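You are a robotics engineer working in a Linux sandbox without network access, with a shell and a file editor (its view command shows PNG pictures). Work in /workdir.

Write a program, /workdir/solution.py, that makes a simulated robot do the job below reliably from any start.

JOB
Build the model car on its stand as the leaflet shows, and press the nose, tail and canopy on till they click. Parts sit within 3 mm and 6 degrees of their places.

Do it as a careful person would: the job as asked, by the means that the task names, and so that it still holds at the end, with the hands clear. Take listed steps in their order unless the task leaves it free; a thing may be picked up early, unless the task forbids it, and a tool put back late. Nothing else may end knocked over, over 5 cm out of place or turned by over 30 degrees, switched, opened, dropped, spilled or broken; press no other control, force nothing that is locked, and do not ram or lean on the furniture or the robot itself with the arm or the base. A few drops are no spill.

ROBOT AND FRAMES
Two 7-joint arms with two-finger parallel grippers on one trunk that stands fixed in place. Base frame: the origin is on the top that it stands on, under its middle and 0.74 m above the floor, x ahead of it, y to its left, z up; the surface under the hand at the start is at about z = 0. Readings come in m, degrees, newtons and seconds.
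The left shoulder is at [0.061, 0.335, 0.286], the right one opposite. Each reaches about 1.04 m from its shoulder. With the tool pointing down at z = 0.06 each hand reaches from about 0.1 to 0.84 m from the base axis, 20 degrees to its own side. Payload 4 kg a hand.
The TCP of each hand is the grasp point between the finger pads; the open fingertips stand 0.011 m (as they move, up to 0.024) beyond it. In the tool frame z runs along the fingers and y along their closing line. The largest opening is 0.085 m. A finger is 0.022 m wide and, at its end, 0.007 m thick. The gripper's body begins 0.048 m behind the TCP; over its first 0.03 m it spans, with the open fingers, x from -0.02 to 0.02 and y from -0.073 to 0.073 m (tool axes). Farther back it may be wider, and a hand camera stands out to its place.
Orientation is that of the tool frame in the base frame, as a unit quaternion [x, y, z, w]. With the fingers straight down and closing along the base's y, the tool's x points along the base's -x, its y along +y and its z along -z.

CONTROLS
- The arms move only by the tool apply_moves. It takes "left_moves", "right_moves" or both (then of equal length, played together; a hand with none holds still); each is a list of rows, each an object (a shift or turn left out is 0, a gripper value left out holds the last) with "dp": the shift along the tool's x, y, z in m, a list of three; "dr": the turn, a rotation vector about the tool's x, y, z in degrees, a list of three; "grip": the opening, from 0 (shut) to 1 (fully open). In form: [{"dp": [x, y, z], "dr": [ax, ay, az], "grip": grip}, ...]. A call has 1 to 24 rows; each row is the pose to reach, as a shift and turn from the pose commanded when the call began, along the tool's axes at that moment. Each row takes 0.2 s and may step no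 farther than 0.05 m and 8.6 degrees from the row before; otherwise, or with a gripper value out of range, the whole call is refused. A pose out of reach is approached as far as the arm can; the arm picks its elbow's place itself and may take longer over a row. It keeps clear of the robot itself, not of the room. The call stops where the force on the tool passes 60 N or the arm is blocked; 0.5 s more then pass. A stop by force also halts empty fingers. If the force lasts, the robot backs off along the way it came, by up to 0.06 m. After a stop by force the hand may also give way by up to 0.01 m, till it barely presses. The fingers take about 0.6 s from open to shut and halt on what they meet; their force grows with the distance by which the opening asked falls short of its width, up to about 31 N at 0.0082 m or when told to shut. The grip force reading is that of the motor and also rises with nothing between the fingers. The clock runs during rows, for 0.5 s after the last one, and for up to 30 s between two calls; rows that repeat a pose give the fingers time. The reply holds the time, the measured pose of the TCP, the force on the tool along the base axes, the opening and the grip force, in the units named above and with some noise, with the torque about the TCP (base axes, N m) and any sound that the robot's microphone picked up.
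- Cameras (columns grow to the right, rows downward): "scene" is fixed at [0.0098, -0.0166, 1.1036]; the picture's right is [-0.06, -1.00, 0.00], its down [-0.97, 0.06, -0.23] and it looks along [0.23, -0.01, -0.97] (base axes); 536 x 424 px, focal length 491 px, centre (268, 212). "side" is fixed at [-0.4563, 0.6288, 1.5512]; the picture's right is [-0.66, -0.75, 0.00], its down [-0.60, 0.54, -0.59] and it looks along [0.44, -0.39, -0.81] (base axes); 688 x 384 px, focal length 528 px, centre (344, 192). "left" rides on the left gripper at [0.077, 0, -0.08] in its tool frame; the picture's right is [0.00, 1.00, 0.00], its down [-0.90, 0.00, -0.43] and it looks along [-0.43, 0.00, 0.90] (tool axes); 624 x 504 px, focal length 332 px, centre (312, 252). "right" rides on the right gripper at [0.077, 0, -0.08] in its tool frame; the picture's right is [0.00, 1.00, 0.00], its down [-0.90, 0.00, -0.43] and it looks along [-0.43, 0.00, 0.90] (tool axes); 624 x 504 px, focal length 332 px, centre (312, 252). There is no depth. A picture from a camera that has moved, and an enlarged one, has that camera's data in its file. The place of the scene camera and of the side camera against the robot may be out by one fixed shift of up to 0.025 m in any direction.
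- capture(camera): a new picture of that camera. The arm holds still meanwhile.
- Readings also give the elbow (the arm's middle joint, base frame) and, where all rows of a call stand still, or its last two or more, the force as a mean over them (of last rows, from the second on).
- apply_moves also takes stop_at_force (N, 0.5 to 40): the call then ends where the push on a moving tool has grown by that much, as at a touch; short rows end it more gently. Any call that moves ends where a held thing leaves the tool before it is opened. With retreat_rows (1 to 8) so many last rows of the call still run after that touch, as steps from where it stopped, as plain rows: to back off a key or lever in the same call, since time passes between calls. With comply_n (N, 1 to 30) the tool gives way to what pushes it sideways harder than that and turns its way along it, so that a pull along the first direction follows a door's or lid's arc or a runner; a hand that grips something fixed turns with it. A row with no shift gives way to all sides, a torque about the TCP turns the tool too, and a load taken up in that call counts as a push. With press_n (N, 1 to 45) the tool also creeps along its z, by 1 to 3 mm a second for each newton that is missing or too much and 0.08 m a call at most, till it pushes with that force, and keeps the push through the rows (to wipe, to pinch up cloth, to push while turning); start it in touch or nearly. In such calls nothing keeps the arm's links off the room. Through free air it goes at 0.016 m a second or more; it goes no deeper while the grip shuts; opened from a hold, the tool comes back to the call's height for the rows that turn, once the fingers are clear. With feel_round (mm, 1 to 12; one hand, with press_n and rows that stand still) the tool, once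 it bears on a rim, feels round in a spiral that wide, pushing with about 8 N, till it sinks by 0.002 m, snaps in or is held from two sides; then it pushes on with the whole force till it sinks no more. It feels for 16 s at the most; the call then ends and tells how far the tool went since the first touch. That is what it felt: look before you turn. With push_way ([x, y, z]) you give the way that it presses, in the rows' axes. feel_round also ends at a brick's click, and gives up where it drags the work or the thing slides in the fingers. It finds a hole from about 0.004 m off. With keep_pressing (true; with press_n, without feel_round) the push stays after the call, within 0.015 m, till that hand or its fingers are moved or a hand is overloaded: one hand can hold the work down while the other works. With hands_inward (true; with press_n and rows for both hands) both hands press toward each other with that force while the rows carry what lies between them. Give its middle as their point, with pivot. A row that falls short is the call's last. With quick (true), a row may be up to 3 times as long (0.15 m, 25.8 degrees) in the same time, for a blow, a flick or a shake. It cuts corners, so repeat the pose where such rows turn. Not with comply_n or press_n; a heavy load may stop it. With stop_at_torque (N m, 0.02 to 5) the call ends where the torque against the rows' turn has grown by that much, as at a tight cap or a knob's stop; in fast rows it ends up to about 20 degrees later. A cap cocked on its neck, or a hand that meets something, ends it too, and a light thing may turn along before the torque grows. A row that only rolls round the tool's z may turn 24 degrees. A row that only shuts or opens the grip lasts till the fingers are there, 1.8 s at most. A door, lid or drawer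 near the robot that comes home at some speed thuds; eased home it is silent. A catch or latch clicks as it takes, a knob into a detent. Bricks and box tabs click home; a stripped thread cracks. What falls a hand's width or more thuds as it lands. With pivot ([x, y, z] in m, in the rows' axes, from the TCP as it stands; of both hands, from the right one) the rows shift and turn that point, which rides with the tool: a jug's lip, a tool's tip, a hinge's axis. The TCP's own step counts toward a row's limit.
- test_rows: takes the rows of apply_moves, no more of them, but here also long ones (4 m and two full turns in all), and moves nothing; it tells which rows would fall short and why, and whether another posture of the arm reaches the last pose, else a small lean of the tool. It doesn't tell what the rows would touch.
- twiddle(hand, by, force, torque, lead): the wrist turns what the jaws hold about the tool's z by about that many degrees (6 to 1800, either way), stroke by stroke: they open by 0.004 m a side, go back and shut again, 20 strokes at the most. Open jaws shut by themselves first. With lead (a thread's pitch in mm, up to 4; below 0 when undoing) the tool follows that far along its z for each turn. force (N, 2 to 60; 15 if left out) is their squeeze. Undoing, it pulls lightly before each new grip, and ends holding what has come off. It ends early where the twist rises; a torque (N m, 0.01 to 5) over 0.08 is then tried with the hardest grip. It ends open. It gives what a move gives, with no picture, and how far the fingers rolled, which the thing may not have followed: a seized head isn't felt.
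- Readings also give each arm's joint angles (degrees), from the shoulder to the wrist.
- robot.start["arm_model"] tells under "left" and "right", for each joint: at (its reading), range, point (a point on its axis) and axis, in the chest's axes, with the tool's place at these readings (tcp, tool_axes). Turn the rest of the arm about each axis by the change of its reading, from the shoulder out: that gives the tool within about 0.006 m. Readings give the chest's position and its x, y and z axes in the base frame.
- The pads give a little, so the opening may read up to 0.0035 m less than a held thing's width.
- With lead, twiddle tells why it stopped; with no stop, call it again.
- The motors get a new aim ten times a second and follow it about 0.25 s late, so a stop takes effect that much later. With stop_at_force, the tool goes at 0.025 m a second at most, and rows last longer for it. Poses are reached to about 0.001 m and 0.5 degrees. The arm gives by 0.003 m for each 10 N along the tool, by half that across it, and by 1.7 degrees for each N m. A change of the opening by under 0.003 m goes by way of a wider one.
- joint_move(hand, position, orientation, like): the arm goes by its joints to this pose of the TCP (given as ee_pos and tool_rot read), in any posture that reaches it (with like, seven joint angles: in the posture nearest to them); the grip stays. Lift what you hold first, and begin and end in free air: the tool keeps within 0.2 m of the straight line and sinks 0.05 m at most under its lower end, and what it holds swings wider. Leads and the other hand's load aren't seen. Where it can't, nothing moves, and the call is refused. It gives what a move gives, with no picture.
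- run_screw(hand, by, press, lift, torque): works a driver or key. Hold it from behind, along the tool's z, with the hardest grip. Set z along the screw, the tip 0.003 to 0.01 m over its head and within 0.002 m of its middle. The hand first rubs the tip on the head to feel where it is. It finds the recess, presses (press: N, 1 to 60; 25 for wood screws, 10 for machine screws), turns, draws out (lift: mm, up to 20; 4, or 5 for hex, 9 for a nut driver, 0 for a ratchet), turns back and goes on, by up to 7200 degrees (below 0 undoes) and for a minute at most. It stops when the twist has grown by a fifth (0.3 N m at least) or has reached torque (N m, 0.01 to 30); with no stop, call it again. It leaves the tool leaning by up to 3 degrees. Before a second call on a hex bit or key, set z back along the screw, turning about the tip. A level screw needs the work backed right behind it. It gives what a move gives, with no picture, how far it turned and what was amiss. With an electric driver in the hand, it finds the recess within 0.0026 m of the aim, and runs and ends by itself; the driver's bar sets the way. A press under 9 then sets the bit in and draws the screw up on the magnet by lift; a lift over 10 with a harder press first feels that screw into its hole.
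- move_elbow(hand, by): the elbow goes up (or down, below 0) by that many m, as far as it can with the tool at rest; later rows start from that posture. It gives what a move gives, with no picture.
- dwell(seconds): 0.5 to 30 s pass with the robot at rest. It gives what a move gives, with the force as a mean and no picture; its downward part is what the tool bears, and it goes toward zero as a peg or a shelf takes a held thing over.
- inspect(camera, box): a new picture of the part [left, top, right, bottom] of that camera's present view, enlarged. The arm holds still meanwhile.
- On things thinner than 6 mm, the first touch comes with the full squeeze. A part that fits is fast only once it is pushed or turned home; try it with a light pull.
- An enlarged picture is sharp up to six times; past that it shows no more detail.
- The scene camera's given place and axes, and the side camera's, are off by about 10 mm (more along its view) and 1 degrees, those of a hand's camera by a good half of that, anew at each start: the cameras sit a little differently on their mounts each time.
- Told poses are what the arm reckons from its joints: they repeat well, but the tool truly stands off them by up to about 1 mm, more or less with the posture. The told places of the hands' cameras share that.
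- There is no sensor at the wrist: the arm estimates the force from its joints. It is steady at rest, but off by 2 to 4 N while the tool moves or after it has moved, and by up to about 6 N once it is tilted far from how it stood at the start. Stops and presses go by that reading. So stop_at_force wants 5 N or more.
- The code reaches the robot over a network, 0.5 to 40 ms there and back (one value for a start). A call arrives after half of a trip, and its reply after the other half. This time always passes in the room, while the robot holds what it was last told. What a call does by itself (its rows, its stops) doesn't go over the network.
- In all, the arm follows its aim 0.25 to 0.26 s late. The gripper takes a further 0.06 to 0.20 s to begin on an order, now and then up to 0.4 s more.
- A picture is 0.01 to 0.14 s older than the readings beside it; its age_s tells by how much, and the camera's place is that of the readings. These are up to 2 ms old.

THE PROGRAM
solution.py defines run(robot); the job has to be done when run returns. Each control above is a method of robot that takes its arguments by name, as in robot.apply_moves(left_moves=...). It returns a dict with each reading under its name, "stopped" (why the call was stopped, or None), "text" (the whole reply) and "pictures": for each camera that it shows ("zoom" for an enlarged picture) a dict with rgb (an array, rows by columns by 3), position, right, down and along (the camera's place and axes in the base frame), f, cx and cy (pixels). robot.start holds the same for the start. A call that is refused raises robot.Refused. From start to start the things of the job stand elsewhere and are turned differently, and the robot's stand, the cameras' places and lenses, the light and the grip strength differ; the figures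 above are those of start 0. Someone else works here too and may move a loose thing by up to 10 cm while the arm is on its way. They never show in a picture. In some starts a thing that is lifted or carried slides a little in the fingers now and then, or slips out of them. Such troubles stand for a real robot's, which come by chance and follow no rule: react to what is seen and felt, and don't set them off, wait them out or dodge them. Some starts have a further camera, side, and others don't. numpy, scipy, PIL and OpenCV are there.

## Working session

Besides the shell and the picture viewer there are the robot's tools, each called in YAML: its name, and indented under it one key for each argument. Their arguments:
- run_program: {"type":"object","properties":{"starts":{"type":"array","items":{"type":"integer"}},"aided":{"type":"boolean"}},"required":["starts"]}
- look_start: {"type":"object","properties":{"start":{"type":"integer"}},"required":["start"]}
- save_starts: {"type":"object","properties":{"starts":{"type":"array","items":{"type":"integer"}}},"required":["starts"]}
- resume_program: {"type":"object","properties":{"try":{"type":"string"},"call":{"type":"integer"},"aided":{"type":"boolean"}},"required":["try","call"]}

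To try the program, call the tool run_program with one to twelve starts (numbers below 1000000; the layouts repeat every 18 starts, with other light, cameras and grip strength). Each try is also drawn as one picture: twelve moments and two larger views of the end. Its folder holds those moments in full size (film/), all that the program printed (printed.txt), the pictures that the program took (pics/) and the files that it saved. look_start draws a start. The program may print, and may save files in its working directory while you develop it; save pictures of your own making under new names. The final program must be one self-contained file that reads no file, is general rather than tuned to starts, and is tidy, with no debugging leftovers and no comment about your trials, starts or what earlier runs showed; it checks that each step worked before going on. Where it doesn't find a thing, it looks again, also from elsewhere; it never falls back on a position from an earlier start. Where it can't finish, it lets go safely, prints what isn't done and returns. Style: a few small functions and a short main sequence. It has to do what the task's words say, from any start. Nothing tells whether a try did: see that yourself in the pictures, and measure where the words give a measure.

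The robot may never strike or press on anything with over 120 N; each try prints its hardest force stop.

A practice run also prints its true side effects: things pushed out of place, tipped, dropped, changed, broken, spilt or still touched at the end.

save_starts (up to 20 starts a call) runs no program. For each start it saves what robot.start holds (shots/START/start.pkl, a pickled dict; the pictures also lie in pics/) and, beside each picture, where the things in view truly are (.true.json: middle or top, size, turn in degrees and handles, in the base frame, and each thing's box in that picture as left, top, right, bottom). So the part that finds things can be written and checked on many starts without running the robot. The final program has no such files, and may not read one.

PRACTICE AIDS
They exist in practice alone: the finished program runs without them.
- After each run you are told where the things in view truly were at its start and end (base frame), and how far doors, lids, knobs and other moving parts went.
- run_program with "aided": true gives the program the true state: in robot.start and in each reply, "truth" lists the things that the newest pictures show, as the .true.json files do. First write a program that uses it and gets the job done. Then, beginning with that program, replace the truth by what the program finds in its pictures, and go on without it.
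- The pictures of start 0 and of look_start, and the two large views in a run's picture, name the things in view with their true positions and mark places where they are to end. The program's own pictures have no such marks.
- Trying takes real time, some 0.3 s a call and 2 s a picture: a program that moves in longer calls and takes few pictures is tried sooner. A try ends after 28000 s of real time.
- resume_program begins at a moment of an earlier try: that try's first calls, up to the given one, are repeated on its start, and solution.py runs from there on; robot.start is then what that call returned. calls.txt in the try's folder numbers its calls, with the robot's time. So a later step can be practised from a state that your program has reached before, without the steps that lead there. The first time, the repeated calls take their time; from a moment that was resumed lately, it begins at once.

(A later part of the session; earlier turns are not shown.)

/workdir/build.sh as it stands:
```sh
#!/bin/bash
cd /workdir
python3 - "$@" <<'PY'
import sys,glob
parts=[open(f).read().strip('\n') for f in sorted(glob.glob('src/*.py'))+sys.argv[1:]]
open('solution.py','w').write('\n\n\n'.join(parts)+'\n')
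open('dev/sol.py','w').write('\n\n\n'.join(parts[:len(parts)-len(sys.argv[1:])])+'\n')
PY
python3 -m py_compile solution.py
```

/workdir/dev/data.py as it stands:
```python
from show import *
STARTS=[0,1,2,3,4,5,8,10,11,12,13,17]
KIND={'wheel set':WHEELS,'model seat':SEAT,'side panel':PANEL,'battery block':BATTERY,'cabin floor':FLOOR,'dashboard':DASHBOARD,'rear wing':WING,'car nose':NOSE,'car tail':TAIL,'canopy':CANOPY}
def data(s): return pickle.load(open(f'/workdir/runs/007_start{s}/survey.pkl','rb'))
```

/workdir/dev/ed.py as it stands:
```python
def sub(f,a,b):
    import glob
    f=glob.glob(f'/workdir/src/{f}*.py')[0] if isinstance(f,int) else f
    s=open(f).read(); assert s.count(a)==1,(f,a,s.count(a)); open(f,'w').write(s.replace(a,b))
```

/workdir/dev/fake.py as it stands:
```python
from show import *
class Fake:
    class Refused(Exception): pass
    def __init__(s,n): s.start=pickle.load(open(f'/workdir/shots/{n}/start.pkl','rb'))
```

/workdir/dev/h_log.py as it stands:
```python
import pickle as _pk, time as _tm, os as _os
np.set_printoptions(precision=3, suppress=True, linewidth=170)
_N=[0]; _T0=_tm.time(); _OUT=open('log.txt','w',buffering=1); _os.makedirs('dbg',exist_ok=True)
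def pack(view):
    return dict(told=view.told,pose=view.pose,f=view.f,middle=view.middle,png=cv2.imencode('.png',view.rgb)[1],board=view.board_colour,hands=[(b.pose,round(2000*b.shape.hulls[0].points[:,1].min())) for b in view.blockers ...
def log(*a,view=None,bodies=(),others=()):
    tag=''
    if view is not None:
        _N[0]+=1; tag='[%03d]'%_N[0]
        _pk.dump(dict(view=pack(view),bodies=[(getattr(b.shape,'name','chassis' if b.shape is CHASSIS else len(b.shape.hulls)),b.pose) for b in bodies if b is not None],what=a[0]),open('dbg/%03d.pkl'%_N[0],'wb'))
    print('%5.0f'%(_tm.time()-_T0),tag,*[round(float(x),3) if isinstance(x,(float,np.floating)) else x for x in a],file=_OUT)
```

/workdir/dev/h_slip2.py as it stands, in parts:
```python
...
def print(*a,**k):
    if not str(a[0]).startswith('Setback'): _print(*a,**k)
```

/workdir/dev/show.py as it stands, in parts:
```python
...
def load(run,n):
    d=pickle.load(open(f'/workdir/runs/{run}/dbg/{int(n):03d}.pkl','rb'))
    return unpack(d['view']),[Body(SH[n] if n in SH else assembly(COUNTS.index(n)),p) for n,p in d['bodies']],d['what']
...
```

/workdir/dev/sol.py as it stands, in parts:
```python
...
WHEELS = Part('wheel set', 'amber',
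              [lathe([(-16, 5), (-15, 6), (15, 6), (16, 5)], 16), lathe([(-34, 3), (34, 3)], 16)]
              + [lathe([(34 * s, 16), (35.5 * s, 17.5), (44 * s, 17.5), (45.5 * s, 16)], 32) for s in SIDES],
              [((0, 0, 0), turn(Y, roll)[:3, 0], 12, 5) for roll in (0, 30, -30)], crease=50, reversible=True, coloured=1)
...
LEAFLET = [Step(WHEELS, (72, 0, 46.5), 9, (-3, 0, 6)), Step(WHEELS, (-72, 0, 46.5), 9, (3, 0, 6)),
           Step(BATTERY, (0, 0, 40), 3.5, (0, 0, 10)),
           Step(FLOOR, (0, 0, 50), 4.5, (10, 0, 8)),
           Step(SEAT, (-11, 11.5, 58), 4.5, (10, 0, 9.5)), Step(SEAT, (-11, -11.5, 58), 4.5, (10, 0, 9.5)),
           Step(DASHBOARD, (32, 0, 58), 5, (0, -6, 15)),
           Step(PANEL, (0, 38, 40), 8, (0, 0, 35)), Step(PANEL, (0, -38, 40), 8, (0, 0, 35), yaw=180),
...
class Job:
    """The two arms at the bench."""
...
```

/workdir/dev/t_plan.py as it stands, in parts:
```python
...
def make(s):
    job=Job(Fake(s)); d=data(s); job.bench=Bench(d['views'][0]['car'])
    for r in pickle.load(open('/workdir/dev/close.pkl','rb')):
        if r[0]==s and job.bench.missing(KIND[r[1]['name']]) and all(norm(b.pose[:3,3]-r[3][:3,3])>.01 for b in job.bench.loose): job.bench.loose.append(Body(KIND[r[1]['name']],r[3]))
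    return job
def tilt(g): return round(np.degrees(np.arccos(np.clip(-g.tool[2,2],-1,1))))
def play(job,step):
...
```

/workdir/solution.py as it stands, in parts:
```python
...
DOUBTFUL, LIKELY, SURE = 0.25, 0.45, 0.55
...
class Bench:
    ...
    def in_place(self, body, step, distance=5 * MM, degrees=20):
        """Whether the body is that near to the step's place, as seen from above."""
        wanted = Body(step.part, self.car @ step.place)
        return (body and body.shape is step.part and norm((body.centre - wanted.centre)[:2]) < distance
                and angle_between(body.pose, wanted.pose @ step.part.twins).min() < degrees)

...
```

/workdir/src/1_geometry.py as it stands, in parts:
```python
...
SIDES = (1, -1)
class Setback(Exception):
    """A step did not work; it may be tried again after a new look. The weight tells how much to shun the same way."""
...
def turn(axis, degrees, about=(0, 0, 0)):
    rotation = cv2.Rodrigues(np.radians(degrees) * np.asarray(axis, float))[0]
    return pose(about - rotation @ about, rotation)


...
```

View /workdir/v/a.png

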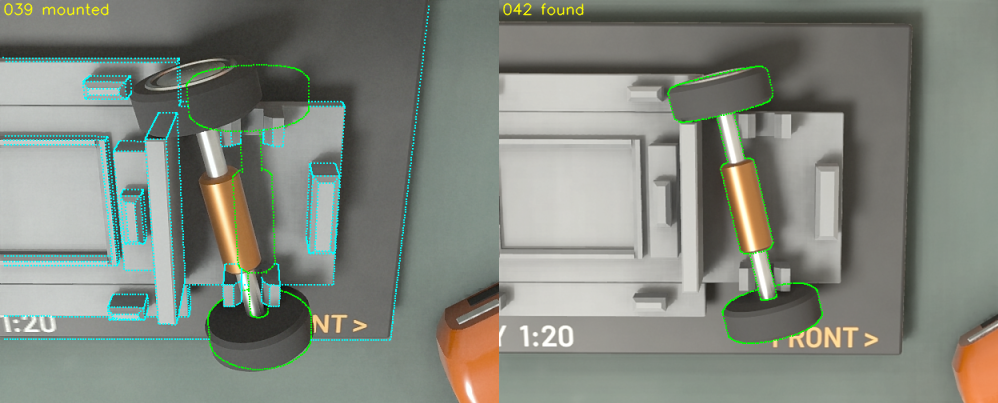

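```bash
cd /workdir; PYTHONPATH=dev python3 - <<'E'
from ed import sub
sub(2,"""[((0, 0, 0), turn(Y, roll)[:3, 0], 12, 5) for roll in (0, 30, -30)], crease=50, reversible=True, coloured=1)""",
"""[((0, 0, 0), turn(Y, roll)[:3, 0], 12, 5) for roll in (0, 30, -30)]
              + [((0, 39.75 * s, 13), Y, 11.5, 3) for s in SIDES], crease=50, reversible=True, coloured=1)""")
E
./build.sh; cd dev; cat > t_x.py <<'E'
from t_plan import *
ty=[g for g in WHEELS.grasps if abs(g.width-.0115)<1e-5]; print(len(WHEELS.grasps),len(ty),sorted({(tilt(g),round(g.cost,1)) for g in ty})[:14])
for s in (0,1,2,3,4,5,8,10,11,12,13,17):
    job=make(s); out=[]
    for k in (0,1): out.append(play(job,LEAFLET[k])); job.bench.done+=1
    print(s,out)
job=make(3); v,b,_=load('034_start16',42); _,c,_=load('034_start16',38); B=job.bench; B.car=c[0].pose; B.loose=[b[0]]
print(play(job,LEAFLET[0]))
E
OMP_NUM_THREADS=1 python3 t_x.py
```

```text
500 190 [(0, np.float64(4.1)), (0, np.float64(5.8)), (0, np.float64(12.9)), (15, np.float64(3.9)), (15, np.float64(4.3)), (15, np.float64(5.3)), (15, np.float64(6.5)), (15, np.float64(9.9)), (30, np.float64(3.8)), (30, np.float64(3.9)), (30, np.float64(5.4)), (30, np.float64(5.5)), (30, np.float64(7.6)), (30, np.float64(8.1))]
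0 ['wheel:r0/4 h0', 'wheel:l0/4 h0']
1 ['wheel:l0/4 h0', 'wheel:l0/4 h0']
2 ['wheel:l0/4 h0', 'wheel:l15/4 h1']
3 ['wheel:l0/2 h6', 'wheel:l45/4 h0.5']
4 ['wheel:r0/4 h0', 'wheel:l0/4 h0']
5 ['wheel:l0/2 h6', 'wheel:l0/4 h0']
8 ['wheel:l0/4 h0', 'wheel:l30/4 h0']
10 ['wheel:l0/4 h0', 'wheel:l30/4 h0']
11 ['wheel:l0/4 h0', 'wheel:l0/4 h0']
12 ['wheel:l0/2 h6', 'wheel:l0/4 h0']
13 ['wheel:r0/4 h0', 'wheel:l0/4 h0']
17 ['wheel:l0/4 h0', 'wheel:l0/2 h6']
wheel:l0/4 h0
```

```bash
cd /workdir; PYTHONPATH=dev python3 - <<'E'
from ed import sub
sub(2,"Y, 11.5, 3) for s in SIDES]","Y, 11.5, 3, 10) for s in SIDES]")
sub(2,"""how far the fingertips may pass that point).
    The twins""","""how far the fingertips may pass that point),
    with an added cost if it is only a last resort. The twins""")
sub(2,"cost = 1.5 * (hold is not self.holds[0]) + 0.4 * short","cost = 1.5 * (hold is not self.holds[0]) + sum(hold[4:]) + 0.4 * short")
E
./build.sh; (cd dev; OMP_NUM_THREADS=1 python3 t_x.py | tail -13 | tr '\n' ' ')
cat > dev/h_tyre.py <<'E'
for g in WHEELS.grasps:
    if abs(g.width-.0115)<1e-5: g.cost-=12
_carry=Job.carry_out
def carry(self,step):
    if step.part is not WHEELS: raise Setback('enough')
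    _carry(self,step)
Job.carry_out=carry
E
./build.sh dev/h_log.py dev/h_tyre.py
```

```text
0 ['wheel:l15/2 h7.5', 'wheel:r15/2 h7.5'] 1 ['wheel:l0/2 h6', 'wheel:l15/2 h7.5'] 2 ['wheel:l0/2 h6', 'wheel:l15/2 h7.5'] 3 ['wheel:l0/2 h6', 'wheel:l33/3 h6.5'] 4 ['wheel:r15/2 h7.5', 'wheel:l0/2 h6'] 5 ['wheel:l0/2 h6', 'wheel:l0/2 h6'] 8 ['wheel:l0/2 h6', 'wheel:l30/3 h4.5'] 10 ['wheel:l0/2 h6', 'wheel:l33/3 h6.5'] 11 ['wheel:l0/2 h6', 'wheel:l0/2 h6'] 12 ['wheel:l0/2 h6', 'wheel:l0/2 h6'] 13 ['wheel:l0/2 h6', 'wheel:r0/2 h6'] 17 ['wheel:l0/2 h6', 'wheel:l0/2 h6'] wheel:l0/14 h0 
```

run_program:
  starts: [1,13]
  aided: true

```text
start 1: the program ran to its end; ended at 213 s after 99 calls; force stops 0; side effects: none; picture: runs/035_start1/film.png
truly, at the start (base frame, m): wheel set middle [0.425, 0.311, 0.029], turned -90.0 degrees; model seat middle [0.414, 0.232, 0.027], turned -123.0 degrees; side panel middle [0.362, -0.195, 0.03], turned 0.0 degrees; wheel set middle [0.288, 0.47, 0.018], turned 62.0 degrees; model seat middle [0.377, 0.387, 0.015], turned 167.0 degrees; side panel middle [0.436, -0.025, 0.03], turned 163.0 degrees; battery block middle [0.451, 0.373, 0.012], turned 57.0 degrees; cabin floor middle [0.431, 0.122, 0.02], turned -170.0 degrees; dashboard middle [0.327, 0.202, 0.022], turned 14.0 degrees; rear wing middle [0.41, -0.348, 0.021], turned -170.0 degrees; car nose middle [0.176, -0.135, 0.026], turned 19.0 degrees; car tail middle [0.182, -0.281, 0.029], turned 178.0 degrees; canopy middle [0.214, -0.419, 0.025], turned 84.0 degrees; chassis stand middle [0.305, -0.045, 0.04], turned -90.0 degrees; coupe board middle [0.345, -0.045, 0.008], turned -90.0 degrees; car leaflet middle [0.634, -0.008, 0.133], turned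 -90.0 degrees
truly, at the end (base frame, m): wheel set middle [0.306, -0.117, 0.046], turned -90.0 degrees; model seat middle [0.414, 0.232, 0.027], turned -123.0 degrees; side panel middle [0.362, -0.195, 0.03], turned 0.0 degrees; wheel set middle [0.305, 0.027, 0.047], turned 90.0 degrees; model seat middle [0.377, 0.387, 0.015], turned 167.0 degrees; side panel middle [0.436, -0.025, 0.03], turned 163.0 degrees; battery block middle [0.451, 0.373, 0.012], turned 57.0 degrees; cabin floor middle [0.431, 0.122, 0.02], turned -170.0 degrees; dashboard middle [0.327, 0.202, 0.022], turned 14.0 degrees; rear wing middle [0.41, -0.348, 0.021], turned -170.0 degrees; car nose middle [0.176, -0.135, 0.026], turned 19.0 degrees; car tail middle [0.182, -0.281, 0.029], turned 178.0 degrees; canopy middle [0.214, -0.419, 0.025], turned 84.0 degrees; green t-shirt middle [0.627, 0.329, 0.046], its own corners (two of the hem, then the upper outer ends) [[0.725, 0.286, 0.002], [0.693, 0.305, 0.002], [0.724, 0.369, 0.031], [0.723, 0.355, 0.004]], the middle of its top edge [0.568, 0.35, 0.079], 13% lying open; orange t-shirt middle [0.615, -0.402, 0.044], its own corners (two of the hem, then the upper outer ends) [[0.521, -0.41, 0.003], [0.625, -0.383, 0.002], [0.534, -0.531, 0.012], [0.546, -0.343, 0.001]], the middle of its top edge [0.725, -0.434, 0.004], 12% lying open
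Stopped: enough. Not mounted: battery block, cabin floor, seat, seat, dashboard, side panel, side panel, nose, tail, canopy, rear wing.

start 13: the program ran to its end; ended at 220 s after 101 calls; force stops 0; side effects: none; picture: runs/035_start13/film.png
truly, at the start (base frame, m): wheel set middle [0.456, 0.204, 0.03], turned 94.0 degrees; model seat middle [0.156, 0.283, 0.015], turned -78.0 degrees; side panel middle [0.456, 0.125, 0.03], turned -21.0 degrees; wheel set middle [0.139, 0.11, 0.018], turned 45.0 degrees; model seat middle [0.472, -0.062, 0.027], turned -66.0 degrees; side panel middle [0.207, -0.398, 0.03], turned -86.0 degrees; battery block middle [0.205, -0.005, 0.017], turned 77.0 degrees; cabin floor middle [0.245, 0.154, 0.02], turned -107.0 degrees; dashboard middle [0.42, 0.32, 0.017], turned -168.0 degrees; rear wing middle [0.426, -0.542, 0.009], turned -93.0 degrees; car nose middle [0.146, -0.19, 0.018], turned 64.0 degrees; car tail middle [0.331, -0.298, 0.033], turned -161.0 degrees; canopy middle [0.446, -0.31, 0.027], turned -66.0 degrees; car leaflet middle [0.624, -0.074, 0.133], turned -91.0 degrees; orange t-shirt middle [0.615, -0.452, 0.044], its own corners (two of the hem, then the upper outer ends) [[0.521, -0.46, 0.003], [0.626, -0.433, 0.002], [0.534, -0.581, 0.012], [0.546, -0.392, 0.001]], the middle of its top edge [0.725, -0.484, 0.004], 12% lying open; green t-shirt middle [0.626, 0.279, 0.046], its own corners (two of the hem, then the upper outer ends) [[0.725, 0.237, 0.002], [0.693, 0.255, 0.002], [0.723, 0.319, 0.031], [0.722, 0.305, 0.004]], the middle of its top edge [0.568, 0.301, 0.079], 13% lying open
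truly, at the end (base frame, m): wheel set middle [0.305, -0.023, 0.046], turned 90.0 degrees; model seat middle [0.156, 0.283, 0.015], turned -78.0 degrees; side panel middle [0.456, 0.125, 0.03], turned -21.0 degrees; wheel set middle [0.305, -0.167, 0.046], turned 90.0 degrees; model seat middle [0.472, -0.062, 0.027], turned -66.0 degrees; side panel middle [0.207, -0.398, 0.03], turned -86.0 degrees; battery block middle [0.205, -0.005, 0.017], turned 77.0 degrees; cabin floor middle [0.245, 0.154, 0.02], turned -107.0 degrees; dashboard middle [0.42, 0.32, 0.017], turned -168.0 degrees; rear wing middle [0.426, -0.542, 0.009], turned -93.0 degrees; car nose middle [0.146, -0.19, 0.018], turned 64.0 degrees; car tail middle [0.331, -0.298, 0.033], turned -161.0 degrees; canopy middle [0.446, -0.31, 0.027], turned -66.0 degrees; green t-shirt middle [0.626, 0.279, 0.046], its own corners (two of the hem, then the upper outer ends) [[0.725, 0.237, 0.002], [0.693, 0.255, 0.002], [0.723, 0.319, 0.031], [0.722, 0.305, 0.004]], the middle of its top edge [0.568, 0.301, 0.079], 13% lying open; orange t-shirt middle [0.615, -0.452, 0.044], its own corners (two of the hem, then the upper outer ends) [[0.521, -0.46, 0.003], [0.626, -0.433, 0.002], [0.534, -0.581, 0.012], [0.546, -0.392, 0.001]], the middle of its top edge [0.725, -0.484, 0.004], 12% lying open
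Stopped: enough. Not mounted: battery block, cabin floor, seat, seat, dashboard, side panel, side panel, nose, tail, canopy, rear wing.
```

```bash
cd /workdir; grep -h "PLAN\|lowered" runs/035_start*/log.txt | cut -c1-100; PYTHONPATH=dev python3 - <<'E'
from ed import sub
sub(6,"""            if score > LIKELY:
                bench.loose.append(body)""","""            if score > LIKELY and not any(bench.in_place(body, step, 0.01) for step in LEAFLET[:bench.done]):
                bench.loose.append(body)""")
E
./final.sh; rm -rf src_036; cp -r src src_036; cp solution.py dev/final_036.py
```

```text
  156  PLAN wheel set left 2.097 0.011 [ 0.001  0.    -1.   ] 0 139.7
  173    lowered 0.0 [ 0.577 -0.059  0.874] [-0.3  0.4  1.8]
  179  PLAN wheel set left 2.097 0.011 [ 0.001  0.    -1.   ] 0 175.2
  209    lowered 0.0 [0.293 0.135 0.042] [-1.1 -1.1  0.3]
  160  PLAN wheel set right 2.097 0.011 [ 0.001  0.    -1.   ] 0 92.8
  182    lowered 0.0 [-0.159  0.166 -0.654] [0.  1.1 1.6]
  188  PLAN wheel set left 2.097 0.011 [ 0.001  0.    -1.   ] 0 148.8
  221    lowered 0.0 [-0.062  0.3   -0.213] [ 0.7 -0.9  0.3]
432:# Shades as log(red / green), log(green / blue) and log(brightness), each less that of the board.
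1684 solution.py
longest line 153
```

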